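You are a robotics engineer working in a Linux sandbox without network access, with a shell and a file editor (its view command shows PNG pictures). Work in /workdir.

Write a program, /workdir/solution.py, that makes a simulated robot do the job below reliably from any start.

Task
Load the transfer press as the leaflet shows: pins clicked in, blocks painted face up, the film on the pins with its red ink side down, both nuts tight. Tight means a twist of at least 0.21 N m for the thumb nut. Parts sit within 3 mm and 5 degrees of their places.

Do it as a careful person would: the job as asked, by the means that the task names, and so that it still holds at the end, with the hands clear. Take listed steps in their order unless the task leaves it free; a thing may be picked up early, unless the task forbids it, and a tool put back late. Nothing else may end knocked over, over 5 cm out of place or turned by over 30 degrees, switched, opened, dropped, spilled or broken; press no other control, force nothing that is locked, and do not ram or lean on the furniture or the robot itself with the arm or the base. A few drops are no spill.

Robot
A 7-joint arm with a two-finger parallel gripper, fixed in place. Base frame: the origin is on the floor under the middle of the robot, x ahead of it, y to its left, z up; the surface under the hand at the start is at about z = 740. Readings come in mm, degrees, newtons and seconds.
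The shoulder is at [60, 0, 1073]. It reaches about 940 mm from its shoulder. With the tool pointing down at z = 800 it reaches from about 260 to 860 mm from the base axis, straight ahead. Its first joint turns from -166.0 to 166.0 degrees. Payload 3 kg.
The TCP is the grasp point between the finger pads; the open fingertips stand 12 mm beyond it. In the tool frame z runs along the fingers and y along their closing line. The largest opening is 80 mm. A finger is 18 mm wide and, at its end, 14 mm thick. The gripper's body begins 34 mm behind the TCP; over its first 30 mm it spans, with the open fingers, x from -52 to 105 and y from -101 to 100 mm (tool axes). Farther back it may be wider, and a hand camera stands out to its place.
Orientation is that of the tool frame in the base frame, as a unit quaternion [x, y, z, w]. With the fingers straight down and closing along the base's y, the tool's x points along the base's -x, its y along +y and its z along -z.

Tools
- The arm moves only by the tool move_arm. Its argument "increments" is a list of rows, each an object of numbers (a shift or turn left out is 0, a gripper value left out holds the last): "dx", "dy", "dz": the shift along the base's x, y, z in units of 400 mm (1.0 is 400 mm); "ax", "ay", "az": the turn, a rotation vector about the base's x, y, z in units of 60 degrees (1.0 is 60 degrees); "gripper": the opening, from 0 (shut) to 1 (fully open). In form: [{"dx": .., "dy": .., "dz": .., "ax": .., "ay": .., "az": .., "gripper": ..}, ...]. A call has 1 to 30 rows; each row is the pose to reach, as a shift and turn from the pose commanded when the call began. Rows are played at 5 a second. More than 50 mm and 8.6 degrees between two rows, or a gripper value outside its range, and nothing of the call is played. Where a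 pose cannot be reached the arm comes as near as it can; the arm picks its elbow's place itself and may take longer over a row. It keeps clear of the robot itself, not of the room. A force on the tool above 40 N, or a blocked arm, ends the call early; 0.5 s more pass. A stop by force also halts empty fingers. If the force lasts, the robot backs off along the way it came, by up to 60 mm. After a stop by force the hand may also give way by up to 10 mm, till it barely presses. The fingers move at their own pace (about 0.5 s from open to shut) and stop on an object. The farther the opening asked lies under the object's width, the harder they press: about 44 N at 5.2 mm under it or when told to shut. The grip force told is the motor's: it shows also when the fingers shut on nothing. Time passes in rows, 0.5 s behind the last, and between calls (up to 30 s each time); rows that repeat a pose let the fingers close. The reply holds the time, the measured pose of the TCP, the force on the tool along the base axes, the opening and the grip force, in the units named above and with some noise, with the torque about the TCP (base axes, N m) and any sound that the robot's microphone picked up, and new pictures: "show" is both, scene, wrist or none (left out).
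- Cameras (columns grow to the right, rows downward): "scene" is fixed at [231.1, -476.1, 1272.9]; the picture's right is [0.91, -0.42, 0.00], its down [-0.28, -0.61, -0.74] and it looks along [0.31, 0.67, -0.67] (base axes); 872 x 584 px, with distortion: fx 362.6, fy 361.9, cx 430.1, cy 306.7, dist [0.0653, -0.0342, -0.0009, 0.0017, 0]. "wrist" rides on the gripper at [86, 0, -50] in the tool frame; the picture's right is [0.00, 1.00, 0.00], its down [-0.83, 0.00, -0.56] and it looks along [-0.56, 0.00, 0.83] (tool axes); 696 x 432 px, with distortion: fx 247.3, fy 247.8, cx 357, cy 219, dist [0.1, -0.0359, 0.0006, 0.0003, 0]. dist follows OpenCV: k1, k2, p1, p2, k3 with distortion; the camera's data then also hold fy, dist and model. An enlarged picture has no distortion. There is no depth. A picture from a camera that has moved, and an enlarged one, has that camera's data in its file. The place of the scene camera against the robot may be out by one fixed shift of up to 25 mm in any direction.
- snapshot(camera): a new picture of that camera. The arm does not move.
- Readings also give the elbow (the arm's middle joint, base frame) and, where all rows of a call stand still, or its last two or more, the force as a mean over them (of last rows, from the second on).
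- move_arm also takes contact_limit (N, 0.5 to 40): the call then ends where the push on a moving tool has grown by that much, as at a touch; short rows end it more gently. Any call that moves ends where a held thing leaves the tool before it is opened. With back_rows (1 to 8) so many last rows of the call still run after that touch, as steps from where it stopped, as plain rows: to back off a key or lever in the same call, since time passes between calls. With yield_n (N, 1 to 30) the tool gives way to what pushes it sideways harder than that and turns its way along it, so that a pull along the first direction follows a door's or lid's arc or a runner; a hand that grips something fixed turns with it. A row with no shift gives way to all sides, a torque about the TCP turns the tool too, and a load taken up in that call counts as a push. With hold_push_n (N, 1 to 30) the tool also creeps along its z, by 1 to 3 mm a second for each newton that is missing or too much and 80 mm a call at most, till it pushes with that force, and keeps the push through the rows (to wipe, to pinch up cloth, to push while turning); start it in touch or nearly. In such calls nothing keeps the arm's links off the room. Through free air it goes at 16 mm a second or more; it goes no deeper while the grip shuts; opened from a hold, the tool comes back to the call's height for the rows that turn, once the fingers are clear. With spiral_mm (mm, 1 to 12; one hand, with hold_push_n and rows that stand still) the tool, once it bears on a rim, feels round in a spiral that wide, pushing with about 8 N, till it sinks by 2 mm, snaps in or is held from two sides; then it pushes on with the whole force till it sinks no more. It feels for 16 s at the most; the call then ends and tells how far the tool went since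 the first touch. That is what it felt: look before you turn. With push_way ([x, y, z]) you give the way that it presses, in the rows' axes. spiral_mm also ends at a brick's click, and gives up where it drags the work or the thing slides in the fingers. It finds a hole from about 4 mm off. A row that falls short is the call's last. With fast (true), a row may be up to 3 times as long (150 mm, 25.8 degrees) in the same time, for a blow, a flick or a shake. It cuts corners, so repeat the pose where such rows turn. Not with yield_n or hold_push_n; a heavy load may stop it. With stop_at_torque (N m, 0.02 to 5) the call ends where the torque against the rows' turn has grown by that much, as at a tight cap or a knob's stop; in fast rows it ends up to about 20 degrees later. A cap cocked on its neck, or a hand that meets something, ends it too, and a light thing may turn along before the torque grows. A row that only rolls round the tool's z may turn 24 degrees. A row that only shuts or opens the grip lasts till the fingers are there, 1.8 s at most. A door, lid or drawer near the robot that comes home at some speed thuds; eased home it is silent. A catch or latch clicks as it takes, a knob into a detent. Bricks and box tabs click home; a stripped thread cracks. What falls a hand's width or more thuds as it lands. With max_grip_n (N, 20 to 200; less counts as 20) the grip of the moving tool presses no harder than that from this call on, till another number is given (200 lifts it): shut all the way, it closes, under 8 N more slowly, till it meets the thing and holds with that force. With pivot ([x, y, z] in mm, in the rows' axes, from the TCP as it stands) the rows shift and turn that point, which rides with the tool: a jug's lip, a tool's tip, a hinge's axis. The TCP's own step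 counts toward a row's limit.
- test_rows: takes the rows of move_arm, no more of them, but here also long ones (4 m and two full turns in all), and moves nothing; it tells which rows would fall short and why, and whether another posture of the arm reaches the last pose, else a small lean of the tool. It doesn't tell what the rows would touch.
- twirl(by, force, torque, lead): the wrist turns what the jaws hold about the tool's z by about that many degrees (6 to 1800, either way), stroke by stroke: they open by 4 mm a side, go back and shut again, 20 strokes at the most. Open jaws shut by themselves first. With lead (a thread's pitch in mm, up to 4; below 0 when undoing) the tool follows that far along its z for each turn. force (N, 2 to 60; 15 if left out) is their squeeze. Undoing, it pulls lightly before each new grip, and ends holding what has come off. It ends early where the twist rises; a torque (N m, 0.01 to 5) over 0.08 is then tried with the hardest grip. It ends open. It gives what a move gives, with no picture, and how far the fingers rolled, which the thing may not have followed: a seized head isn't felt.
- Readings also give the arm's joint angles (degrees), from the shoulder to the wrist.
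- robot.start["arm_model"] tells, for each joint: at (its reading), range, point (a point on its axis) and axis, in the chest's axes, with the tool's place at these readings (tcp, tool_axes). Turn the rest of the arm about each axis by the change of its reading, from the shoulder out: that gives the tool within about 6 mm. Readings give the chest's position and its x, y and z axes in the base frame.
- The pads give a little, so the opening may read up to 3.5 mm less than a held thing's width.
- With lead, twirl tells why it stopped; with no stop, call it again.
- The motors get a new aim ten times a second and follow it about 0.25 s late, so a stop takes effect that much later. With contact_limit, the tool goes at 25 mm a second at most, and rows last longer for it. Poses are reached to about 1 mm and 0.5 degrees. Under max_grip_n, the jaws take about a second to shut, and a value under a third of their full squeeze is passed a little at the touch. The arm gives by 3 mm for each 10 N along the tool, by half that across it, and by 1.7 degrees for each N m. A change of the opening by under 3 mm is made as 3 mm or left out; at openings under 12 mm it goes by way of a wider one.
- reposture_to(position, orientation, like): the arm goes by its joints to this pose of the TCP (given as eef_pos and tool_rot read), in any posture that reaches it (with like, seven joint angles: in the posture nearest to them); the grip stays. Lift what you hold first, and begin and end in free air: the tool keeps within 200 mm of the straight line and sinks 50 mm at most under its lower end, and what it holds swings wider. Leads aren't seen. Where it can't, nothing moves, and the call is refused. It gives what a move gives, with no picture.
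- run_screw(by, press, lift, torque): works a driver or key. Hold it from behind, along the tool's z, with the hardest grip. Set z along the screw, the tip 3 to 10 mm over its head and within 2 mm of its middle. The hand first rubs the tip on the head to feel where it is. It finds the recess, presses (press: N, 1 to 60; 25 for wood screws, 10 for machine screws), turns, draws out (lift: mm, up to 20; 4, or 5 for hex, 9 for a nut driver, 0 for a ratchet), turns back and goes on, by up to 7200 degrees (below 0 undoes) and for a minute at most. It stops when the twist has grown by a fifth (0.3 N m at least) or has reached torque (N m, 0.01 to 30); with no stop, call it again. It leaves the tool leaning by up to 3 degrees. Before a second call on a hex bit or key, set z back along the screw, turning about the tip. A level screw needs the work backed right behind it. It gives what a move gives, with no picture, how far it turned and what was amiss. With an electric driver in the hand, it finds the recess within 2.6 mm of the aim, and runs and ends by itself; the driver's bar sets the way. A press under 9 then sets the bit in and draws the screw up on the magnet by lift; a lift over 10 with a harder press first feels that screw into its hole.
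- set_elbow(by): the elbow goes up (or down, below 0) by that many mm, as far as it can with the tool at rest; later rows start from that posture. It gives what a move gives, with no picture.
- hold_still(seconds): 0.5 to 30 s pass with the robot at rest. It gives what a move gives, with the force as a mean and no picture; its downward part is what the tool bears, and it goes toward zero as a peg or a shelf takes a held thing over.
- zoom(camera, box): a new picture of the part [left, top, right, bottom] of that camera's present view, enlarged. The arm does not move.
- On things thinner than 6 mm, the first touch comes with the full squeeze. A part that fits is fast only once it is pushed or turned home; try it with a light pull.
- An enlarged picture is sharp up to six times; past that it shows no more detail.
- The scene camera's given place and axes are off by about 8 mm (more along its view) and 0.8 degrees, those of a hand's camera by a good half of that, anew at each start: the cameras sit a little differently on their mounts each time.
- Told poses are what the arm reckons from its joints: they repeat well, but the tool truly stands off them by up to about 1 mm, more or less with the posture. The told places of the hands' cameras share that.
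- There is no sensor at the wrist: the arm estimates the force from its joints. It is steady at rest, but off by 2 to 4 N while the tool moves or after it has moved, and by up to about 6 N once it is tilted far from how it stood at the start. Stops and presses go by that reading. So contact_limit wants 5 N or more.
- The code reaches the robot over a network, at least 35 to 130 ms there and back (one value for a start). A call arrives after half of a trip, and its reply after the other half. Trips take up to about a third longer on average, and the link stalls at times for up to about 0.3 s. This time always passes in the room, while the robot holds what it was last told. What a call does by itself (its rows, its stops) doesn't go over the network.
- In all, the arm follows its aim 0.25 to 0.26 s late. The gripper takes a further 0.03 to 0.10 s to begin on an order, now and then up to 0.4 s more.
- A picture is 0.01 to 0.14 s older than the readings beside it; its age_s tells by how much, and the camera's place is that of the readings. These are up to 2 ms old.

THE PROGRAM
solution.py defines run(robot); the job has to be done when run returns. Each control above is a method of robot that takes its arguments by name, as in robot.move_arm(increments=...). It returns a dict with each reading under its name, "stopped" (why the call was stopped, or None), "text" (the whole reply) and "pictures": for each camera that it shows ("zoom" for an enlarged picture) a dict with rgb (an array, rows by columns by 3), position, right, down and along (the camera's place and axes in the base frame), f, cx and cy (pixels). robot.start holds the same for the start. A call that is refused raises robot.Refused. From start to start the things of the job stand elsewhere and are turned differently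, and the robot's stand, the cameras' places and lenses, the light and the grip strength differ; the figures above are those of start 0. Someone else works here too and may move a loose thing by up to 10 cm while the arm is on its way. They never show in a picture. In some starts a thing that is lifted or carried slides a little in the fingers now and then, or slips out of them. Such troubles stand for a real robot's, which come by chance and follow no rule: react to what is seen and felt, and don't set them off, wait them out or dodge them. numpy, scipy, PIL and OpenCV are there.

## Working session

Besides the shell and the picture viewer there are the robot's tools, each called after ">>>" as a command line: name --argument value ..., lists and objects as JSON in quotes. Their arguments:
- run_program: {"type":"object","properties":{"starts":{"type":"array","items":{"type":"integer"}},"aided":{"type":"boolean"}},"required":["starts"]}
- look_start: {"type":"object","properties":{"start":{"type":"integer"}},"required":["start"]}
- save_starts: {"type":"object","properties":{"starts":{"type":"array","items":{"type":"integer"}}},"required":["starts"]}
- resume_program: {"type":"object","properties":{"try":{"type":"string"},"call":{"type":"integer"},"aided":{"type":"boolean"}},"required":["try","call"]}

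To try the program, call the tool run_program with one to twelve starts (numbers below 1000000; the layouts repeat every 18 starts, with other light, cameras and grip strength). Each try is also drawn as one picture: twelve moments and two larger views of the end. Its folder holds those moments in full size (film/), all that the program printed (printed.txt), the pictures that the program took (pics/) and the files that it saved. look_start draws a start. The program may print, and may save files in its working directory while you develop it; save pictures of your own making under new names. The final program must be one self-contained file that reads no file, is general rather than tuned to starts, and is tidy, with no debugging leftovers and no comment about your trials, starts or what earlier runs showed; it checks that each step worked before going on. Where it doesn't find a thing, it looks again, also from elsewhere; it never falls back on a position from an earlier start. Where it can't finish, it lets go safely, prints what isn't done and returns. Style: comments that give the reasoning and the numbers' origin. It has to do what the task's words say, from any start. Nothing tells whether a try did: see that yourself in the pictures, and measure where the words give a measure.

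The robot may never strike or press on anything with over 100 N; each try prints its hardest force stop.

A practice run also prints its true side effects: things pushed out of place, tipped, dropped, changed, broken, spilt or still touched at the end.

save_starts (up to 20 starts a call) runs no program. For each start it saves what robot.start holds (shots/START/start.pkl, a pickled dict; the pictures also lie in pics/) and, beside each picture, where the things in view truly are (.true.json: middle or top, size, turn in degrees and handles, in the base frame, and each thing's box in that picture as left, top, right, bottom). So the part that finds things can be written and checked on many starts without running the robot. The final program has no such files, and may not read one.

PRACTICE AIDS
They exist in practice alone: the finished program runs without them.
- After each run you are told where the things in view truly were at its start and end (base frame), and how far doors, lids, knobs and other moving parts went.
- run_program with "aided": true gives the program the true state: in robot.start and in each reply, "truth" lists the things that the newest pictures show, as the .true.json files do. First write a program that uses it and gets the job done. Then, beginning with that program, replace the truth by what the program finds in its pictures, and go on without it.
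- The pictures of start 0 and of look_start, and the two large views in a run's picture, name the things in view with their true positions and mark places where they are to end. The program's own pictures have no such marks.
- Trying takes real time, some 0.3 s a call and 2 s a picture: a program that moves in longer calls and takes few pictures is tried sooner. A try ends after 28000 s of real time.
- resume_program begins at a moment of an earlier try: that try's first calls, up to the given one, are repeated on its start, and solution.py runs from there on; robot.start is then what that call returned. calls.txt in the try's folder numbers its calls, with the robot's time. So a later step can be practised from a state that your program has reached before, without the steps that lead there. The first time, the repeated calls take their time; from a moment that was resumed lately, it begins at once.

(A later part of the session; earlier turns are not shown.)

```bash
cd /workdir; cat src/65_finder.py
```

```text
# ---------------------------------------------------------------------------------------------
# Looking the bench over, and finding again what has been moved or has slipped from the hand.
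# ---------------------------------------------------------------------------------------------

PARTS = {"first pin": PIN, "second pin": PIN, "white block": BLOCK, "yellow block": BLOCK, "blue block": BLOCK,
         "film": FILM, "platen": PLATEN, "first collar": COLLAR, "second collar": COLLAR,
         "first nut": NUT, "second nut": NUT}
THINGS = {**PARTS, "board": BOARD, "holder": HOLDER}
# Patches that cover the bench round the press: middle, half sizes, and a heading of the camera
# that keeps the hand off the wall and the leaflet.
ZONES = [(-265, -115, 145, 110, 0), (-305, 135, 100, 130, 90), (-10, -135, 150, 90, 0),
         (230, -120, 150, 105, 0), (305, 90, 110, 170, 60)]
BENCH_MIDDLE, BENCH_HALF = (0, 20), (400, 235)
SURE, LIKELY = 0.78, 0.55                    # support of a thing seen beyond doubt, and of one seen well enough
STRIKING = 0.012                             # the least density of edges that a part in plain sight has


class Lost(Trouble):
    """A part is not where it was seen, or no longer in the hand."""


def credible(sighting):
    """A shiny pin mirrors the bench, so that much of its outline fades."""
    return sighting.support > (0.45 if sighting.shape is PIN else LIKELY)


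def corners(shape, at, margin):
    points = apply(at, shape.edges[:, :3])
    return np.vstack([points + margin * way for way in (X, -X, Y, -Y, Z, -Z)])


def floors_in(known, frame, half):
    grid = itertools.product(range(-half[0], half[0], 20), range(-half[1], half[1], 20), [0])
    return sorted({floor for point in apply(frame, list(grid)) for floor in floors_near(known, point, 0)})


class Finder(Cell):
    def __init__(self, robot):
        super().__init__(robot)
        self.placed = set()
        self.stations = {}                   # views that can be taken again, to see what is new
        self.hints = {}                      # likely poses of each lost thing; the first is where it was lost

    def overview(self, *offsets):
        views = []
        for (x, y, *half, yaw), offset in itertools.product(ZONES, offsets):
            with contextlib.suppress(Trouble):
                views.append(self.look(self.bench @ shift(x, y, 8), half, 310, self.facing + yaw + offset))
                self.stations[x, y, offset] = views[-1]
        return views

    def survey(self):
        """Find everything on the bench; what two views of each zone leave out is sought from more sides."""
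        views, tried = [], []
        for offsets in ((0, 60), (-60,), (150,)):
            views += self.overview(*offsets)
            self.find_furniture(views)
            if "unseen" not in self.things:
                self.find_blocks(views)
                self.find_small(views, tried)
            if all(name in self.things for name in PARTS):
                return
        if "unseen" in self.things:
            raise Trouble("the film is nowhere in sight")

    def note_press(self):
        """Keep views of the press and of the gap behind it, where things may come to fall."""
        self.stations["press"] = self.review()
        with contextlib.suppress(Trouble):
            self.stations["gap"] = self.look(self.press @ shift(0, 85, 10), (170, 30), 250, self.facing + 180, 0,
                                             self.obstacles())

    def loaded_press(self):
        """The press with the parts that sit in it, as one shape: they hide most of its own edges."""
        parts = [(PRESS, np.eye(4))] + [(shape, inv(self.press) @ at) for name, (shape, at) in self.things.items()
                                        if name in self.placed]
        return Shape([solid for shape, at in parts for solid in shape.solids.moved(at)],
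                     [np.c_[apply(at, edges[:, :3]), edges[:, 3:] @ at[:3, :3].T]
                      for shape, at in parts for edges in [shape.edges]], PRESS.flanks, PRESS.spacing)

    def review(self, yaw=0):
        """Look at the press from above, and follow it if it has shifted. Returns the picture."""
        view = self.look(self.press @ shift(0, -15, BED + 18), (150, 95), 250, self.facing + yaw)
        shape, settings = self.loaded_press(), ((2, 2, 0.3, 0, 0, 0.7), 2, self.covers(without=self.placed))
        guesses = [at for _, at in search([view], shape, [self.press @ turn(Z, a / 2) for a in range(-6, 7)], 8, 0.5)]
        seen, score = best_fit([view], shape, [self.press, *guesses], *settings)
        if score < 0.45:
            wide = self.arm.snapshot()
            guesses = [at for _, at in search([wide], shape, [self.press @ turn(Z, a) for a in range(-30, 31, 2)], 110, 1.5)]
            seen, score = best_fit([wide, view], shape, guesses, *settings)
        dbg("review", score, untwist(inv(self.press) @ seen)[[0, 1, 2, 5]])
        # One picture is good to about half a mm.
        if score > 0.45 and np.linalg.norm(patch(seen, 135, 59) - patch(self.press, 135, 59), axis=1).max() > 0.7:
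            self.follow_press(levelled(seen))
        return view

    def follow_press(self, press):
        moved, self.press = press @ inv(self.press), press
        self.things.update({name: (shape, moved @ at) for name, (shape, at) in self.things.items() if name in self.placed})

    def sight_large(self, views, shape, count=1):
        known = self.obstacles(without=["unseen"])
        tiles = [apply(self.bench, (x, y, 0)) for x in (-300, -100, 100, 300) for y in (-120, 20, 160)]
        found = []
        for sighting in find_large(views, shape, tiles, 100, known, count + 2):
            if sighting.support > LIKELY and fits_in(shape, sighting.at, known):
                found.append(sighting.at)
                known += shape.solids.moved(sighting.at)
        return found

    def find_furniture(self, views):
        for name in ("platen", "board", "holder"):
            for at in [] if name in self.things else self.sight_large(views, THINGS[name])[:1]:
                self.things[name] = (THINGS[name], at)
        if "holder" in self.things and "film" not in self.things:
            self.find_film()

    def find_film(self):
        """Whether the film stands in the holder's slot, holes down. From above, the holder's ends are unclear."""
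        holder = self.things["holder"][1]
        if holder[:3, 1] @ self.bench[:3, 1] < 0:
            holder = holder @ turn(Z, 180)
        known = self.obstacles(without=["unseen", "holder", "film"])
        for slant, yaw in ((45, 0), (35, 30), (35, -30)):
            self.travel(self.lookout(apply(holder, (0, 0, 60)), 270, heading(holder[:3, 1]) + yaw, slant), 80)
            view = self.arm.zoom(np.vstack([patch(holder @ IN_SLOT, 135, 85), patch(holder, 135, 40)]))
            guesses = [holder @ shift(x) @ IN_SLOT for x in range(-32, 33, 8)]
            film, score = best_fit([view], FILM, guesses, (5, 5, 0.5, 3, 3, 2), 5, known + HOLDER.solids.moved(holder))
            dbg("film", score, rel(self, film)); keep(view, [(FILM, film)])
            if score > LIKELY:
                guesses = [holder @ shift((inv(holder) @ film)[0, 3] + x) for x in (-6, 0, 6)]
                holder, score = best_fit([view], HOLDER, guesses, (3, 2, 0, 0, 0, 1), 3, known + FILM.solids.moved(film))
                dbg("holder", score, rel(self, holder))
                self.things.update(film=(FILM, green_up([view], film)), holder=(HOLDER, holder))
                self.things.pop("unseen", None)
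                return True
        return False

    def find_blocks(self, views):
        """The blocks are told apart by their order in blueness, in the view where glare pales each one least."""
        def blueness(at):
            top = patch(at, 14, 24, 9)
            return max((tint(view, top)[1] for view in best_views(views, top, self.obstacles(), 4)), key=abs, default=0)

        missing = [name for name in ("yellow block", "white block", "blue block") if name not in self.things]
        found = self.sight_large(views, BLOCK, len(missing))[:len(missing)] if missing else []
        dbg("tints", [blueness(at) for at in found])
        if len(found) == len(missing):
            self.things.update((name, (BLOCK, at)) for name, at in zip(missing, sorted(found, key=blueness)))

    def paint_up(self, name):
        """A block's edges are the same both ways up, so it is looked at from two sides for its paint."""
        at, known, faces = self.things[name][1], self.obstacles(without=[name]), []
        for yaw in heading(at[:3, 2]) + np.array([0, 180]):
            view = self.look(at, (45, 45), 150, yaw, 35, near(known, at[:3, 3], 200))
            sight = side_in_sight(view, at)
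            blue = tint(view, patch(at, 14, 24, 9 * np.sign(sight)))[1]
            dbg("face", sight, blue); keep(view, [(BLOCK, at)])
            # Bare wood reads -0.9 to -0.45; white and blue over -0.3, and yellow under -1.2 but in glare.
            faces.append((abs(sight) > 0.25, -1.05 - blue if name == "yellow block" else blue + 0.37, sight))
        _, paint, sight = max(faces)
        self.things[name] = (BLOCK, at if paint * sight > 0 else at @ turn(Y, 180))

    def find_small(self, views, tried):
        """Find the pins, collars and nuts that are missing. `tried` gathers the places that have had a closer look."""
        def missing():
            return {PARTS[name] for name in PARTS if name not in self.things} & set(SMALL)

        def fresh(place):
            return all(np.linalg.norm(place - other) > 12 for other in tried)

        frame = self.bench @ shift(*BENCH_MIDDLE)
        # First what is plain to see; with that masked out, what needs a closer look; then on top of other things.
        for closer, highest in ((False, 16), (True, 16), (True, 85)):
            known, shapes, hints = self.obstacles(), missing() - (set() if closer else {PIN}), []
            floors = [floor for floor in floors_in(known, frame, BENCH_HALF) if floor <= BENCH_Z + highest]
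            floors = floors if highest > 16 else {floors[0], floors[-1]}
            for density, place in lumps(views, frame, BENCH_HALF, floors, known)[:8] if shapes else ():
                seeing = best_views(views, patch(shift(*place), 15), known, 1)
                if density > STRIKING and fresh(place) and seeing:
                    hints.append((identify(seeing, place, 15, shapes, known), place))
            for seen, place in sorted(hints, key=lambda hint: -hint[0].support):
                dbg("lump", apply(inv(self.bench), place), seen.support, seen.shape and sname(seen.shape))
                if seen.support < SURE:
                    if not (closer and missing() and fresh(place)):
                        continue
                    tried.append(place)
                    seen = self.inspect(seen.at[:3, 3] if seen.support > 0.45 else place, 15, missing(), self.obstacles())[0]
                if seen.shape in missing() and credible(seen) and not clashes(*seen[1:], self.obstacles()):
                    self.things[next(name for name in PARTS if PARTS[name] is seen.shape and name not in self.things)] = seen[1:]
                    tried.append(seen.at[:3, 3])

    def inspect(self, place, reach, shapes, known):
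        """Look at a place from close by, and from more sides while it is not clear what lies there
        in one of its usual ways. Returns the Sighting and the views."""
        size = max(np.ptp(shape.edges[:, :3]) for shape in shapes) / 2 + reach + 8
        views, seen = [], NOTHING
        for yaw, slant in ((0, 0), (100, 25), (-100, 25)):
            try:
                views.append(self.look(shift(*place), (size, size), 100 + 1.2 * size, self.facing + yaw, slant,
                                       near(known, place, 200)))
            except Trouble:
                continue
            seen = identify(views, place, reach, shapes, known)
            dbg("inspect", len(views), seen.support, seen.shape and (sname(seen.shape), rel(self, seen.at)))
            keep(views[-1], [seen[1:]] if seen.shape else [])
            # A pin's shadow has the pin's outline; only a second view shows which of them is raised.
            if seen.support > SURE or len(views) > 1 and not 0.35 < seen.support < 0.65:
                break
        return seen, views

    def make_out(self, name, guess, reach):
        """Whether a thing is at or near a guessed pose, however it lies. If so, its pose is noted."""
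        shape, known = THINGS[name], self.obstacles(without=[name, "film" if name == "holder" else name])
        seen, views = self.inspect(guess[:3, 3], reach, {shape}, known)
        if name in PARTS and seen.support < 0.7 and len(views) > 1:
            fallen = identify_fallen(views, [guess, seen.at] if seen.shape else [guess], reach, shape, known)
            dbg("fallen", fallen.support, fallen.shape and rel(self, fallen.at)); keep(views[-1], [fallen[1:]] if fallen.shape else [])
            # With all its freedom, such a fit always gains a little.
            seen = fallen if fallen.support > seen.support + 0.1 * credible(seen) else seen
        if credible(seen):
            self.things[name] = (shape, green_up(views, seen.at) if shape is FILM else seen.at)
        return credible(seen)

    def novelties(self, key, shape):
        """Take a station's view again. Returns the places of what is new in it, as (density, place)."""
        before, known = self.stations[key], self.obstacles()
        frame, half = before.subject
        self.travel(before.tool, 80)
        view = self.arm.zoom(patch(frame, *half))
        view.before = before
        if key in ("press", "gap"):
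            found = [(density, landing(view, place, known))
                     for density, place in lumps([view], frame, half, [frame[2, 3] - 8], None, shape.radius)]
        else:
            floors = [floor for floor in floors_in(known, frame, half) if floor < BENCH_Z + BED]
            found = lumps([view], frame, half, floors, known, shape.radius)
        dbg("novel", str(key), *[(round(float(d), 3), apply(inv(self.bench), p).round().tolist()) for d, p in found[:3]])
        return found[:3]

    def leads(self, name):
        """Guesses at a lost thing's pose, the likeliest first: its hints, then what is new on the bench."""
        lost_at, *hints = self.hints.get(name, [self.bench])
        yield from hints
        faint = []
        for key in sorted(self.stations, key=lambda key: distance(self.stations[key].subject[0], lost_at)):
            with contextlib.suppress(Trouble):
                found = self.novelties(key, THINGS[name])
                yield from (shift(*place) for density, place in found if density > STRIKING)
                faint += found
        yield from (shift(*place) for _, place in sorted(faint, key=lambda f: -f[0])[:8])

    def locate(self, name):
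        """Search for a thing that is missing; in the end, look the whole bench over afresh."""
        reach, tried = np.clip(THINGS[name].radius, 15, 70), []
        if name == "film":
            self.examine("holder")
            if self.find_film():
                return
        for guess in self.leads(name):
            if all(distance(guess, other) > 0.6 * reach for other in tried):
                tried.append(guess)
                if self.make_out(name, guess, reach):
                    return
        self.survey()
        if name not in self.things:
            raise Trouble(f"the {name} is nowhere in sight")

    def examine(self, name):
        """Note a thing's pose from a fresh, close look."""
        if name in self.things:
            at = self.things[name][1]
            if not (self.find_film() if name == "film" and abs(tilt(at) - 90) < 10 else self.make_out(name, at, 12)):
                del self.things[name]
                self.hints[name] = [at]
        if name not in self.things:
            self.locate(name)
        if THINGS[name] is BLOCK and name in self.hints:
            self.paint_up(name)

    def confirm(self, name):
        """A part's pose as seen from the hand that hovers over it, unless it is hidden from there."""
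        shape, at = self.things[name]
        view, known = self.arm.zoom(corners(shape, at, 6)), self.obstacles(without=[name])
        if len(visible_edges(view, shape, at, known)) <= 0.3 * len(visible_edges(view, shape, at, Solids())):
            return at
        guesses = [shift(x, y) @ at for x, y in ((0, 0), (1.5, 0), (-1.5, 0), (0, 1.5), (0, -1.5))]
        seen, score = best_fit([view], shape, guesses, (1.5, 1.5, 0.3, 0, 0, 2), 1.5, known)
        dbg("confirm", name, score, untwist(seen @ inv(at))[5], (seen - at)[:3, 3]); keep(view, [(shape, seen)])
        if score < 0.35:
            raise Lost(f"the {name} is no longer where it was")
        return at if shape is FILM else seen
```

```bash
cd /workdir; cat src/55_parts.py; cat dev/fl.py; cat /tmp/t1.py; cat /tmp/t3.py
```

```text
# ---------------------------------------------------------------------------------------------
# Finding the loose parts.
# ---------------------------------------------------------------------------------------------

def lowest(solids):
    return (solids.poses[:, 2, 3] - solids.extent(np.tile(Z, (len(solids.round), 1, 1)))[:, 0]).min()


def near(solids, point, reach):
    gaps = solids.gaps(Solids([rod(1, (point[2] - 1, point[2] + 1), *point[:2])]))
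    return Solids(itertools.compress(solids, gaps < reach))


def lay(shape, at, floor):
    """The pose raised or lowered until the thing just touches the height `floor`."""
    return shift(z=floor - lowest(shape.solids.moved(at))) @ at


def tilt(at):
    return angle_between(at[:3, 2], Z)


def rests(shape, *ways):
    """Poses of a thing on a floor at z = 0; each way is a tilt and the headings to try."""
    return shape, [lay(shape, turn(Z, yaw) @ turn(Y, tip), 0) for tip, yaws in ways for yaw in yaws]


SMALL = (PIN, COLLAR, NUT)
# The ways that things lie, the usual ones first. Discs also stand on their rim or lean on a neighbour.
RESTS = [rests(COLLAR, (0, [0])), rests(NUT, (0, [0]), (180, [0])), rests(PIN, (90, range(0, 360, 5))),
         rests(NUT, (35, range(0, 360, 15))), rests(COLLAR, (90, range(0, 180, 6))),
         rests(NUT, (90, range(0, 360, 8)), (145, range(0, 360, 15))), rests(COLLAR, (35, range(0, 360, 20))),
         *(rests(shape, (0, range(0, 180, 2))) for shape in (BLOCK, PLATEN, BOARD, HOLDER))]


def floor_at(solids, point):
    """The height of the highest broad and level top under a point; 0 beyond the bench."""
    local = np.einsum("sji,sj->si", solids.poses[:, :3, :3], point - solids.poses[:, :3, 3])
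    halves = solids.halves[:, :2]
    under = (np.abs(local[:, :2]) < halves).all(1) & (halves.min(1) > 20) & (solids.poses[:, 2, 2] > 0.999)
    return round((solids.poses[under, 2, 3] + solids.halves[under, 2]).max(initial=0), 1)


def clashes(shape, at, known):
    """Whether a thing would be inside another. The solids have no holes, so pegs and studs are left out."""
    mine, others = (Solids(solid for solid in solids if not solid[2] or solid[1][0] > 5)
                    for solids in (shape.solids.moved(at), known))
    return mine.gaps(others).min() < -max(3.5, shape.radius / 15)


def fits_in(shape, at, known):
    """Whether a thing could lie there: on a floor, and not inside anything else."""
    return abs(lowest(shape.solids.moved(at)) - floor_at(known, at[:3, 3])) < 3 and not clashes(shape, at, known)


def floors_near(known, place, reach):
    """The floors at the bench's height or above it; none is higher than the loaded press."""
    floors = {floor_at(known, point) for point in patch(shift(*place), reach)}
    return {floor for floor in floors if BENCH_Z - 1 < floor < BENCH_Z + 85}


def come_to_rest(views, shape, at, blockers, reach):
    """Fit a thing that touches a floor. Within 12 degrees of lying square, it does lie square."""
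    floor = lowest(shape.solids.moved(at))
    if abs(tilt(at) - 90 * round(tilt(at) / 90)) > 12:
        at = lay(shape, fit(views, shape, at, (3, 3, 0.5, 10, 10, 10), reach, blockers)[0], floor)
    square = 90 * round(tilt(at) / 90)
    if abs(tilt(at) - square) > 12:
        return fit(views, shape, at, (3, 3, 0.7, 5, 5, 5), reach / 2, blockers)
    axis = (turn(Z, heading(at[:3, 2])) @ turn(Y, square))[:3, 2]
    at = lay(shape, pose((swing(at[:3, 2], axis) @ at)[:3, :3], at[:3, 3]), floor)
    return fit(views, shape, at, (3, 3, 0.3, 0, 0, 5), reach, blockers)


def verdict(views, shape, at, known):
    """The support of a pose in several views. They disagree by up to 1 mm, so each may shift it a little."""
    shares = [len(visible_edges(view, shape, at, known)) + 1 for view in views]
    return np.average([fit([view], shape, at, (0.6, 0.6, 0, 0, 0, 1), 1.2, known)[1] for view in views], weights=shares)


def polish(views, shape, at, known):
    """The best pose, with its support, close to a rough one."""
    mm, step = (0.3, 1.5) if shape in SMALL else (0.7, 0.5)
    found = []
    # A pin's pegs differ by 2 mm in thickness only, so it is tried both ways round.
    for flip in (0, 180) if shape is PIN else (0,):
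        guesses = [about(at[:3, 3], turn(Z, flip + step * k)) @ at for k in range(-3, 4)]
        rest, score = come_to_rest(views, shape, search(views, shape, guesses, 8 * mm, mm, 1)[0][1], known, 2.5 * mm)
        found.append((rest, verdict(views, shape, rest, known) if len(views) > 1 else score))
    return max(found, key=lambda f: f[1])


Sighting = collections.namedtuple("Sighting", "support shape at")
NOTHING = Sighting(0, None, None)
better = functools.partial(max, key=lambda sighting: sighting.support)


def identify(views, place, reach, shapes, known):
    """The best Sighting of one of the shapes within `reach` of a place on a floor."""
    best = NOTHING
    for shape, ways in RESTS:
        if shape in shapes and best.support < 0.8:
            # A thing that lies beside a higher floor may seem to be on it, and the other way round.
            floors = floors_near(known, place, 10) if shape in SMALL else {BENCH_Z}
            rough = [found for floor in floors for found in search(
                views, shape, [shift(*place[:2], floor) @ way for way in ways], reach,
                0.5 if shape in SMALL else 1.2, min(len(ways), 4))]
            for _, at in sorted(rough, key=lambda f: -f[0])[:4]:
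                at, score = polish(views, shape, at, known)
                if score > best.support and fits_in(shape, at, known):
                    best = Sighting(score, shape, at)
                if best.support > 0.8:
                    break
    return best


def fit_freely(views, shape, start, mm, known):
    """The Sighting that a fit in all six ways comes to, if the thing could rest so."""
    best, bearers = NOTHING, Solids(solid for solid in known if solid[0][2, 2] > 0.999)
    # A pin's pegs are nearly alike, so it is tried both ways round.
    for at in (start, start @ turn(Y, 180)) if shape is PIN else (start,):
        for width in (4 * mm, 2 * mm):
            at = fit(views, shape, at, (width, width, 2 * width, 8, 8, 5), width, known)[0]
        # It has to lie on something level; the highest such place is on the studs.
        if shape.solids.moved(at).gaps(bearers).min() < 4 and at[2, 3] < BENCH_Z + 125 and not clashes(shape, at, known):
            best = better(best, Sighting(verdict(views, shape, at, known), shape, at))
    return best


def identify_fallen(views, guesses, reach, shape, known):
    """The best Sighting of a thing that may have come to lie anyhow: about as one of the guesses,
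    or within `reach` of the first. It takes two views at least."""
    # With 30 pixels to the thing's radius, these steps leave its outline two pixels off at most.
    mm, place = max(0.7, shape.radius / 30), guesses[0][:3, 3]
    # Steeper than 45 degrees, the platen could not be taken by its handle.
    most = 45 if shape is PLATEN else 90
    tips = [turn(Y, tip) for tip in range(0, 181, 15)] if shape in SMALL else [
        turn(axis, tip) for axis in (X, Y) for tip in range(-most, most + 1, 15)]
    searches = []
    for floor in floors_near(known, place, shape.radius):
        ways = [[shift(*place[:2], floor) @ turn(Z, yaw) @ way for yaw in range(0, 360, 6)]
                for way in (lay(shape, tip, 0) for tip in tips)]
        # The pockets' rims mimic a small part's outline, so each tilt is sought on the bare floor too.
        searches += [(sum(ways, []), 6, None)] + [(tilted, 1, known) for tilted in ways if shape in SMALL]
    rough = (at for ways, count, masks in searches for _, at in search(views, shape, ways, reach, mm, count, 0, masks))
    best = NOTHING
    for start in itertools.chain(guesses, rough):
        best = better(best, fit_freely(views, shape, start, mm, known))
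        if best.support > 0.8:
            return best
    # The fit may have caught on a highlight or a shadow, so the best one is shaken.
    for rise, tip in itertools.product((3, -3), (10, -10)) if best.support > 0.3 else ():
        nod = about(best.at[:3, 3], turn(turn(Z, heading(best.at[:3, 2]))[:3, 1], tip))
        best = better(best, fit_freely(views, shape, shift(z=rise) @ nod @ best.at, mm, known))
    return best


def best_views(views, points, known, count):
    """The views that show most of the points, and show them largest."""
    shares = [(view.sees(points) & ~known.hide(points, view.eye)).mean() for view in views]
    order = np.argsort([-share ** 2 * view.scale(points[0]) for share, view in zip(shares, views)])
    return [views[i] for i in order[:count] if shares[i] > 0.3]


def lumps(views, frame, half, floors, known, radius=NUT.radius):
    """Places in a patch where edges crowd that nothing known accounts for, as (density, place),
    the densest first. `radius` is that of the thing sought."""
    found, mm = [], max(1.3, radius / 30)
    size = int(radius / mm) + 1
    disc = cv2.getStructuringElement(cv2.MORPH_ELLIPSE, (2 * size + 1,) * 2).astype(np.float32)
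    for floor in floors:
        edges = seen = 0
        for view in views:
            maps, valid, grid = view.edges(shift(z=floor + 8 - frame[2, 3]) @ frame, half, mm, floor, known)
            # Squared, since stains and soft shadows have many faint edges.
            edges, seen = edges + np.square(maps), seen + valid
        seen = cv2.filter2D(seen.astype(np.float32), -1, disc) + 0.3 * disc.sum()
        edges = np.array([np.maximum(cv2.filter2D(e, -1, disc), 0) / seen for e in edges])
        # Edges that run at right angles to one another count most: a mere line has none.
        density = (np.sqrt(edges * np.roll(edges, DIRECTIONS // 2, 0)) + edges / 2).mean(0) * size / 14
        for v, u in np.argwhere((density == cv2.dilate(density, disc.astype(np.uint8))) & (density > 0.004)):
            r = size * 2 // 3
            around = np.s_[max(0, v - r):v + r + 1, max(0, u - r):u + r + 1]
            weight = np.maximum(density[around] - density[v, u] / 2, 0)
            found.append((density[v, u], np.average(grid[around].reshape(-1, 3), 0, weight.ravel())))
    return sorted(found, key=lambda f: -f[0])


def landing(view, point, known):
    """Where the line of sight through a point comes within 8 mm of something under it."""
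    points = np.array([view.at_height(point, z) for z in BENCH_Z + np.arange(100, 7, -2)])
    return points[np.r_[known.hide(points - 8 * Z, points)[:-1], True].argmax()]


def find_large(views, shape, tiles, reach, known, tries):
    """Sightings of a large thing on the bench within `reach` of the tiles' middles, the best first."""
    ways = next(ways for kind, ways in RESTS if kind is shape)
    rough = []
    for tile in tiles:
        seeing = best_views(views, patch(shift(*tile), reach / 2, z=18), Solids(), 3)
        if seeing:
            rough += search(seeing, shape, [shift(*tile) @ way for way in ways], reach, 2.0, 4, 25, known)
    chosen = []
    for _, at in sorted(rough, key=lambda f: -f[0]):
        if len(chosen) < tries and fits_in(shape, at, known) and all(distance(at, other) > 6 for other in chosen):
            chosen.append(at)
    found = []
    for at in chosen:
        # Far-apart views disagree by a mm or two, so each one judges for itself.
        fits = [polish([view], shape, at, known) for view in best_views(views, apply(at, shape.edges[:, :3]), known, 2)]
        if fits:
            found.append(Sighting(np.mean([f[1] for f in fits]), shape, max(fits, key=lambda f: f[1])[0]))
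    return sorted(found, key=lambda f: -f.support)


def tint(view, points):
    """The colour of a face as the logarithms of green and blue over red, which no shade changes."""
    colours = view.colours(points)
    colour = np.median(colours, 0) + 5 if len(colours) else np.ones(3)
    return np.log(colour[1:] / colour[0])


def side_in_sight(view, at):
    """From 1 where the eye is square over a flat thing's top to -1 where it is square under it."""
    return unit(apply(inv(at), view.eye))[2]


def green_up(views, film):
    """The film's edges are the same both ways up, but its tab is green on top and red on the ink side."""
    view = max(views, key=lambda view: abs(side_in_sight(view, film)))
    green = tint(view, patch(film @ shift(y=-53), 90, 15))[0]
    return film if green * side_in_sight(view, film) > 0 else film @ turn(Y, 180)
exec(open('/workdir/dev/load.py').read())
def dbg(*a): pass
SH=dict(PIN=PIN,COLLAR=COLLAR,NUT=NUT,BLOCK=BLOCK,PLATEN=PLATEN,FILM=FILM)
def fallen(f):
    ds,guesses,reach,s,known=pickle.load(open(f,'rb')); vs=[]
    for d in ds:
        v=View.__new__(View); v.__dict__=d; v.image=v.image.astype('f4'); v.blockers=Solids(v.blockers); vs.append(v)
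    return vs,guesses,reach,SH[s],Solids(known)
exec(open('/workdir/dev/fl.py').read())
import time
P=pickle.load(open('/workdir/runs/044_start99/state_load_firstpin.pkl','rb'))['press']
def rel(at): r=inv(P)@at; return np.r_[r[:3,3],r[:3,2]]
for f in sorted(glob.glob(sys.argv[1])):
    a=fallen(f); t=time.time(); s=identify_fallen(*a)
    print(f[-12:],len(a[0]),'%.1fs %.2f'%(time.time()-t,s.support),s.shape and rel(s.at))
exec(open('/workdir/dev/fl.py').read())
import time
P=pickle.load(open('/workdir/runs/044_start100/state_load_film.pkl','rb'))['press']
def rel(at): r=inv(P)@at; return np.r_[r[:3,3],heading(r[:3,0]),r[:3,2]]
vs,guesses,reach,shape,known=fallen('/workdir/runs/049_start100/fallen_0.pkl')
mm, place = max(0.7, shape.radius / 30), guesses[0][:3, 3]
print(mm,reach,floors_near(known, place, shape.radius),rel(guesses[0]))
tips=[turn(axis, tip) for axis in (X, Y) for tip in range(-45, 46, 15)]
bearers=Solids(solid for solid in known if solid[0][2, 2] > 0.999)
starts=[P@shift(36.5,-12.5,z)@turn(Z,9.8) for z in (138,115,90)]
for floor in floors_near(known, place, shape.radius):
    ways = [shift(*place[:2], floor) @ turn(Z, yaw) @ way for way in (lay(shape, tip, 0) for tip in tips) for yaw in range(0, 360, 6)]
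    starts+=[at for _,at in search(vs,shape,ways,reach,mm,2)]
best=(0,None)
for s in starts:
    at=s
    for width in (4*mm,2*mm): at=fit(vs,shape,at,(width,width,2*width,8,8,5),width,known)[0]
    v=verdict(vs,shape,at,known); best=max(best,(v,at),key=lambda b:b[0])
    print(rel(s).round(1),'->',rel(at).round(2),'%.2f'%v,'%.1f'%shape.solids.moved(at).gaps(bearers).min(),clashes(shape,at,known))
sys.exit()
for i,v in enumerate(vs): cv2.imwrite('/tmp/f%d.png'%i,draw(v,[(shape,best[1])])[...,::-1]); fs.append('/tmp/f%d.png'%i)
import subprocess; subprocess.run(['python3','dev/mont.py','/tmp/m.png','2','700']+fs)
```

```bash
cd /workdir; cat src/90_job.py
```

```text
# ---------------------------------------------------------------------------------------------
# The steps of the leaflet.
# ---------------------------------------------------------------------------------------------

BLOCK_TOP = BED + 18                         # the pins' shoulders end at the same height
FILM_TOP = BLOCK_TOP + 2
PLATEN_TOP = FILM_TOP + 17.5
COLLAR_TOP = PLATEN_TOP + 10
NUT_FIRST = STUD_TOP + 4.7                   # a nut's middle where its thread meets the stud's
NUT_LAST = COLLAR_TOP + 8.2                  # and where it meets the collar
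PITCH = 1.25
TIGHT = 0.21                                 # N m
FIRM = 0.38                                  # over TIGHT by three times the error of a measured twist
NUTS = ("first nut", "second nut")
# Where each part's origin belongs in the press frame; the first of a pair goes to the left.
SEATS = {"first pin": (*PIN_HOLES[0], BED + 9), "second pin": (*PIN_HOLES[1], BED + 9),
         **{name: (x, POCKET_Y, BED + 9) for name, x in POCKET_X.items()},
         "film": (0, PIN_HOLES[0][1] - FILM_HOLE_Y, FILM_TOP - 1), "platen": (0, POCKET_Y, FILM_TOP + 21),
         "first collar": (*STUDS[0], PLATEN_TOP + 5), "second collar": (*STUDS[1], PLATEN_TOP + 5),
         "first nut": (*STUDS[0], NUT_FIRST), "second nut": (*STUDS[1], NUT_FIRST)}


class Loader(Handler):
    def __init__(self, robot):
        super().__init__(robot)
        self.twists = dict.fromkeys(NUTS, 0.0)       # the most that each nut has been measured to bear

    def seat(self, name):
        return self.press @ shift(*SEATS[name])

    def goals(self, name):
        """The poses in which a part fits its seat: round ones at any turn, collars either way up."""
        step, flips = 6 if PARTS[name] in SMALL else 180, (0, 180) if PARTS[name] is COLLAR else (0,)
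        return [(0, self.seat(name) @ turn(Z, yaw) @ turn(Y, flip)) for yaw in range(0, 360, step) for flip in flips]

    def fit_in(self, plan, height, marks, home):
        """Lower the held part into its seat from `height`, till home(tool) says that it is in."""
        for _ in range(3):
            tool = self.bring_over(plan, height, [marks])
            if home(tool):
                return plan.goal
            self.arm.relieve()
            self.arm.go([shift(z=tool[2, 3] + height - self.arm.tool[2, 3]) @ self.arm.tool], mm=5)
        self.shunned.append(plan.grip.tool)
        raise Trouble(f"the {self.held.name} does not go into its place")

    def sinks(self, tool):
        """Lower a part that fits loosely; where it catches on an edge, feel round for the way in."""
        arm = self.arm
        left = self.lower(tool, 3, 6, 1.5)
        dbg("left", left)
        # A part that catches stands 3.7 mm or more too high.
        if left > 2.5:
            arm.push(9, spiral_mm=3)
            show(self, "spiral")
            arm.relieve()
            left = self.lower(shift(z=tool[2, 3] - arm.tool[2, 3]) @ arm.tool, 3, 6, 1.5)
            dbg("left", left)
        return left < 2.5

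    def enters(self, tool):
        """Push a pin into its hole, as hard as the pads' friction allows. Its catch bears 3 to 8 mm
        above the seat; 10 mm up, it stands on the rim."""
        arm, seat, snaps = self.arm, tool @ self.held.hold, self.arm.snaps
        left = self.lower(tool, 2, 6, 1)
        dbg("left", left)
        arm.push(min(16, 0.6 * arm.squeeze), **(dict(spiral_mm=3) if left > 9 else {}))
        show(self, "push"); dbg("left", arm.tool[2, 3] - tool[2, 3])
        self.feel()
        if arm.snaps > snaps:
            return True
        # It may have slid in the fingers instead of going in.
        self.see_held()
        dbg("stands", (arm.tool @ self.held.hold - seat)[2, 3])
        return (arm.tool @ self.held.hold - seat)[2, 3] < 6

    def press_pin(self, name):
        """Click in a pin that stands on its catch, with the shut fingertips on its tip."""
        arm, others, snaps = self.arm, self.obstacles(without=[name]), self.arm.snaps
        tools = (self.seat(name) @ shift(z=19) @ hand_down(yaw, lean) @ shift(z=-TIP)
                 for lean in LEANS[:5] for yaw in range(0, 360, 15))
        tool = min(tools, key=lambda tool: self.strain(tool, 0, others) + tilt(tool @ DOWN))
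        dbg("press pin", rel(self, tool))
        self.travel(shift(z=25) @ tool, 0)
        arm.settle(shift(z=14) @ tool)
        self.lower(tool, 0, 6, 1)
        dbg("left", self.arm.tool[2, 3] - tool[2, 3])
        for force in (18, 25, 32):
            if arm.snaps == snaps:
                arm.push(force)
                show(self, "press")
                dbg("left", arm.tool[2, 3] - tool[2, 3])
        arm.relieve()
        arm.go([shift(z=25) @ tool], mm=8)
        if arm.snaps == snaps:
            raise Trouble(f"the {name} does not click in")

    def load_pin(self, name):
        hole = SEATS[name][:2]
        plan = self.fetch(name, lambda: self.goals(name))
        # The hole is close to the gap behind the press, so the pin is turned upright over a pocket and comes in low.
        tool = shift(z=24) @ plan.goal @ inv(self.held.hold)
        for x in (hole[0], hole[0] / 2, 0):
            way = [shift(*self.press[:3, :2] @ (x - hole[0], POCKET_Y - hole[1])) @ tool, tool]
            if (self.clearance(way, self.body(self.arm.width), self.obstacles()) > 4
                    and self.posture(way[0], self.obstacles()) is not None):
                dbg("via", x)
                self.travel(way[0])
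                self.arm.go(way[1:], mm=15)
                break
        snaps = self.arm.snaps
        self.let_go(self.fit_in(plan, 16, patch(self.press @ shift(*hole, BED), 26), self.enters))
        if self.arm.snaps == snaps:
            self.press_pin(name)

    def load_block(self, name):
        plan = self.fetch(name, lambda: self.goals(name))
        self.let_go(self.fit_in(plan, 20, patch(plan.goal, 36, 48, -4), self.sinks))

    def load_film(self, name):
        for other, (shape, at) in list(self.things.items()):
            if shape in SMALL and shape.solids.moved(at).gaps(UNDER_TAB.moved(self.press)).min() < 0:
                self.put_down(self.fetch(other, lambda: self.parks(other)))
        if name in self.things and distance(self.things[name][1], self.seat("film")) > 45 or not self.film_on_press():
            self.lay_film()
        self.centre_film()

    def lay_film(self):
        """The hand cannot lie level this low. So it hooks the raised film over the pins' tips and
        opens, and the film swings down on the lower finger."""
        arm, hinge = self.arm, shift(0, PIN_HOLES[0][1], BLOCK_TOP + 8)
        plan = self.fetch("film", lambda: [(angle, self.press @ hinge @ turn(X, -angle) @ shift(y=-FILM_HOLE_Y))
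                                           for angle in (18, 24, 30, 36)])
        dbg("film plan", rel(self, plan.goal), rel(self, plan.goal @ inv(plan.grip.hold)))
        tool = self.bring_over(plan, 25)
        arm.settle(shift(z=8) @ tool)
        self.lower(tool, 0, 6, 1)
        dbg("left", self.arm.tool[2, 3] - tool[2, 3])
        self.held, self.things["film"] = None, (FILM, self.seat("film"))
        for opening in (14, 24, 36, 48, 60, 70, 80):
            arm.grip(opening)
        arm.go([arm.tool @ shift(z=-40)], mm=5)

    def film_on_press(self):
        """Whether the film lies about in its place, flat or with its back on the pins' tips; if so, its pose is noted."""
        view = self.review()
        guesses = [self.seat("film") @ about((0, -30, 0), turn(X, tip)) @ turn(Z, yaw) for tip in (0, 6) for yaw in range(-25, 26, 2)]
        rough = [at for _, at in search([view], FILM, guesses, 35, 1.0, 4)]
        seen, score = best_fit([view], FILM, rough, (3, 3, 2, 2, 2, 2), 3, self.obstacles(without=["film"]))
        dbg("film on press", score, untwist(inv(self.seat("film")) @ seen)); keep(view, [(FILM, seen)])
        if score > LIKELY:
            self.things["film"] = (FILM, green_up([view], seen))
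        return score > LIKELY and tilt(self.things["film"][1]) < 15

    def centre_film(self):
        """Slide the film under two fingertips till it is down on both pins and midway in its play."""
        for strokes in range(5):
            if not self.film_on_press():
                break
            off = inv(self.seat("film")) @ self.things["film"][1]
            # Where it rests on a pin's tip, it is tilted by 5 degrees and its middle is 3 mm up.
            if tilt(off) < 2 and off[2, 3] < 2 and np.linalg.norm(off[:2, 3]) < (2 if strokes else 1.2):
                return
            # The fingertips end over the outer blocks, well in front of the pins.
            end = self.seat("film") @ shift(0, -20, 1 + 1.4) @ hand_down(90, 10) @ shift(z=-TIP)
            flat = self.seat("film") @ shift(*off[:2, 3]) @ turn(Z, heading(off[:3, 0]))
            self.stroke(flat @ inv(self.seat("film")) @ end, end, 80)
        raise Trouble("the film does not come to lie on the pins")

    def load_platen(self, name):
        # A fall may have knocked the film off its pins, so the platen waits on the bench while that is seen to.
        if name in self.hints:
            self.examine(name)
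            if distance(self.things[name][1], self.seat(name)) > 5:
                if self.things[name][1][2, 3] > self.origins.get(name, self.things[name][1])[2, 3] + 4:
                    self.put_down(self.fetch(name, lambda: [(0, self.origins[name])]))
                self.load_film("film")
        plan = self.fetch(name, lambda: self.goals(name))
        # It is turned beside the press and comes in lengthwise: falling on the film's tab, it would catapult the film.
        side = np.sign(apply(inv(self.press), self.arm.tool[:3, 3])[0])
        beside = shift(*self.press[:3, 0] * side * 290 - 30 * Z) @ plan.goal @ inv(self.held.hold)
        if (distance(self.taken.goal, plan.goal) > 150 and self.clearance([beside], self.body(self.arm.width), self.obstacles()) > 4
                and self.strain(beside, self.arm.width, self.obstacles()) < np.inf):
            dbg("beside", rel(self, beside))
            self.travel(beside)
        self.let_go(self.fit_in(plan, STUD_TOP - FILM_TOP + 8, patch(plan.goal, 131, 16, 10), self.sinks))

    def stud_marks(self, name):
        return patch(self.press @ shift(*SEATS[name][:2], STUD_TOP - 8), 26)

    def load_collar(self, name):
        plan = self.fetch(name, lambda: self.goals(name))
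        self.let_go(self.fit_in(plan, STUD_TOP - PLATEN_TOP + 8, self.stud_marks(name), self.sinks))

    def load_nut(self, name):
        """Set a nut on its stud, boss down, and give it a first turn so that the thread holds it."""
        plan = self.fetch(name, lambda: self.goals(name))
        nut = self.fit_in(plan, 12, self.stud_marks(name), self.sinks)
        nut = shift(*(self.arm.tool @ self.held.hold)[:3, 3] - nut[:3, 3]) @ nut
        by = min(120, self.room_to_turn(self.arm.tool, nut, self.obstacles()))
        if by:
            self.arm.spin(by, nut[:3, 3])
            show(self, "first turn %d" % by)
        self.let_go(nut)

    def room_to_turn(self, tool, nut, obstacles):
        """How many degrees the hand can turn a nut clockwise from a pose."""
        kinematics = self.arm.kinematics
        # It stops 25 degrees short of the last joint's limit; 240 degrees fill one call.
        most = min(kinematics.range[6, 1] - 25 - kinematics.roll(tool), 240)
        by = 0
        while by + 12 <= most and self.strain(about(nut[:3, 3], turn(Z, -by - 12)) @ tool, 42, obstacles) < np.inf:
            by += 12
        return by

    def stance(self, name):
        """The grip on a nut that allows the longest stroke, and that stroke. At a stud beyond the
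        upright hand's reach, the hand leans and makes shorter strokes."""
        nut, others, kinematics = self.things[name][1], self.obstacles(without=[name]), self.arm.kinematics
        best = (None, 0)
        for lean in LEANS[:7]:
            for yaw in range(0, 360, 12):
                # The fingertips end just above the collar.
                grip = next(level_grips(nut, nut[:3, 3], 31.2, [yaw], (0,), nut[2, 3] - 6.6, [lean]))
                if (kinematics.range[6, 0] + 22 < kinematics.roll(grip.tool) < kinematics.range[6, 1] - 25 - best[1]
                        and self.strain(grip.tool, grip.opening, others) < np.inf):
                    best = max(best, (grip, self.room_to_turn(grip.tool, nut, others)), key=lambda b: b[1])
            if best[1] >= 96:
                break
        if not best[1]:
            raise Trouble(f"the hand cannot turn the {name}")
        return best

    def approach_nut(self, name):
        """Bring the open fingers round a nut. Returns the grip and the longest stroke."""
        self.review()
        grip, stroke = self.stance(name)
        dbg("stance", name, rel(self, grip.tool), stroke)
        self.travel(shift(z=30) @ grip.tool, grip.opening)
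        self.see_nut(name)
        grip = grip._replace(tool=self.things[name][1] @ inv(grip.hold))
        self.arm.go([grip.tool], mm=8)
        return grip, stroke

    def see_nut(self, name):
        """Measure a nut on its stud. Returns how far above the collar it is."""
        nut = self.things[name][1]
        view = self.arm.zoom(corners(NUT, nut, 8))
        guesses = [shift(z=z) @ nut for z in (0, -2, 2)] + [at for _, at in search([view], NUT, [nut], 6, 0.5, 1)]
        seen, score = best_fit([view], NUT, guesses, (0.5, 0.5, 2, 0, 0, 0), 1.5)
        dbg("nut", score, rel(self, seen)[:3])
        if score < 0.35:
            keep(view, [(NUT, seen)])
            raise Trouble(f"the {name} is not on its stud")
        self.things[name] = (NUT, seen)
        return seen[2, 3] - BENCH_Z - NUT_LAST

    def take_nut(self, name, grip, force):
        """Shut on a nut, and return a point on its axis. The hand follows the nut down but not
        sideways, or each small error of the camera would walk the press across the bench."""
        tool = shift(z=(self.things[name][1] @ inv(grip.hold) - grip.tool)[2, 3]) @ grip.tool
        self.arm.settle(tool)
        self.arm.grip(0, max_grip_n=force)
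        return (tool @ grip.hold)[:3, 3]

    def run_down(self, name):
        """Run a nut down to just above its collar, with a light grip that slips before it does any
        harm. Tightened while the other is still up, it would lever the platen off the film."""
        arm, (grip, stroke) = self.arm, self.approach_nut(name)
        gap = first = self.see_nut(name)
        turned = 0
        while gap > 1:
            if turned * PITCH / 360 > 1.5 * (first - gap) + 2:
                raise Trouble(f"the {name} does not run down its thread")
            # A picture after each half turn or more.
            due = min((gap - 0.6) / PITCH * 360, stroke * np.ceil(180 / stroke))
            for _ in range(count := int(np.ceil(due / stroke))):
                axis = self.take_nut(name, grip, 20)
                arm.spin(due / count, axis)
                show(self, "stroke %d" % (due / count))
                arm.grip(grip.opening)
                arm.spin(-due / count, axis)
            before, turned, gap = gap, turned + due, self.see_nut(name)
            # The camera tells heights to about 0.7 mm, so a nut that stays put this low is down.
            if gap < 2 and before - gap < 0.3 * due * PITCH / 360:
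                break
        arm.go([shift(z=30) @ arm.tool], mm=8)

    def tighten(self, name):
        """Turn a nut with the hardest grip, step by step, till the twist is FIRM or the pads ride
        over the rim's flutes, which opens them by 1 mm."""
        arm, (grip, stroke) = self.arm, self.approach_nut(name)
        # The reading's zero differs by 0.2 N m with the posture and with the way the hand last turned.
        for by in (-4, 4):
            arm.spin(by, self.things[name][1][:3, 3])
        zero, most, slips, turned = arm.twist(8), 0.0, 0, 0
        while most < FIRM and slips < 8 and turned < 900:
            axis = self.take_nut(name, grip, 200)
            widths = [arm.width]
            while most < FIRM and slips < 8 and len(widths) <= stroke // 8:
                if arm.spin(8, axis)["ft_torque"][2] - zero > max(most, 0.15):
                    most = max(most, arm.twist(4) - zero)
                slips += arm.width > min(widths) + 0.5
                widths.append(arm.width)
                turned += 8
            dbg("twists", zero, most, slips, turned, arm.squeeze)
            arm.grip(grip.opening)
            arm.spin(-8 * (len(widths) - 1), axis)
        # The flutes pass on 0.01 N m for each newton of grip, which with a weak gripper is barely TIGHT;
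        # at speed it is half as much again. Under a 24 N grip, such a stroke cannot drag the press along.
        for _ in range(4):
            axis = self.take_nut(name, grip, 24)
            arm.spin(min(stroke, 69), axis, fast=True)
            show(self, "quick")
            arm.grip(grip.opening)
        gap = self.see_nut(name)
        arm.go([shift(z=30) @ arm.tool], mm=8)
        if most < FIRM and slips < 8 or gap > 2.5:
            raise Trouble(f"the {name} does not come tight on its collar")
        self.twists[name] = max(self.twists[name], most)

    def verify(self, name):
        """See that a part that has been let go sits in its place; if in doubt, from a second side."""
        for yaw in (0, 90):
            view, (shape, at) = self.review(yaw), self.things[name]
            guesses = [shift(x, y) @ at for x, y in ((0, 0), (2, 0), (-2, 0), (0, 2), (0, -2))]
            seen, score = best_fit([view], shape, guesses, (2, 2, 0.5, 0, 0, 1), 2, self.obstacles(without=[name]))
            dbg("verify", name, score, (inv(self.press) @ seen - inv(self.press) @ at)[:3, 3], untwist(seen @ inv(at))[5])
            keep(view, [(shape, seen)])
            if score > 0.3 and distance(seen, at) < 3.5:
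                self.stations["press"] = view
                return
        self.placed.remove(name)
        raise Trouble(f"the {name} does not sit in its place")

    def is_home(self, name):
        """Whether an earlier try has left a pin or nut fast in its seat, where it must not be pulled at."""
        if PARTS[name] not in (PIN, NUT) or name in self.things and distance(self.things[name][1], self.seat(name)) > 20:
            return False
        self.examine(name)
        off = inv(self.seat(name)) @ self.things[name][1]
        if tilt(off) > 10 or np.linalg.norm(off[:2, 3]) > 4 or off[2, 3] > 2:
            return False
        self.things[name] = (PARTS[name], self.seat(name) @ shift(z=off[2, 3]))
        return True

    def load(self, name):
        if not self.is_home(name):
            {PIN: self.load_pin, BLOCK: self.load_block, FILM: self.load_film, PLATEN: self.load_platen,
             COLLAR: self.load_collar, NUT: self.load_nut}[PARTS[name]](name)
        self.placed.add(name)
        self.verify(name)

    def recover(self):
        """After trouble: get clear, and put back what is still in the hand."""
        arm = self.arm
        arm.relieve()
        with contextlib.suppress(Lost):
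            self.feel()
        if not self.held and arm.width < 75:
            arm.grip(arm.width + 4)
        arm.follow([shift(z=30) @ arm.tool], mm=8, contact_limit=15)
        if self.held:
            self.put_down(self.taken)

    def persist(self, step, name):
        """Do a step. After trouble start it afresh, but not over and over where it ends the same way."""
        troubles = []
        while True:
            try:
                if troubles:
                    self.recover()
                    self.review()
                return step(name)
            except Trouble as trouble:
                print(f"Trouble with the {name}: {trouble}.")
                dbg("TROUBLE", name, str(trouble))
                troubles.append(str(trouble))
                if len(troubles) > 12 or troubles.count(str(trouble)) > (6 if isinstance(trouble, Lost) else 2):
                    raise

    def withdraw(self):
        """Leave the hand empty, well above the press."""
        with contextlib.suppress(Trouble):
            self.recover()
        self.arm.follow([shift(z=max(0, BENCH_Z + 260 - self.arm.tool[2, 3])) @ self.arm.tool], mm=15, contact_limit=20)


def run(robot):
    loader = Loader(robot)
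    steps = [(f"load the {name}", loader.load, name) for name in PARTS]
    steps += [(f"run down the {name}", loader.run_down, name) for name in NUTS]
    # Twice in turn, as each nut changes the load on the other.
    steps += [(f"tighten the {name}", loader.tighten, name) for name in NUTS * 2]
    try:
        loader.find_press()
        loader.survey()
        loader.note_press()
        while steps:
            loader.persist(*steps[0][1:])
            steps.pop(0)
        print("The press is loaded.")
        for name, most in loader.twists.items():
            print(f"The {name} bore a twist of {most:.2f} N m, so it is {'' if most >= TIGHT else 'not surely '}tight.")
    except (Trouble, robot.Refused) as trouble:
        print(f"Stopped: {trouble}. Not done: {', '.join(dict.fromkeys(step[0] for step in steps))}.")
    if loader.press is not None:
        loader.withdraw()
```

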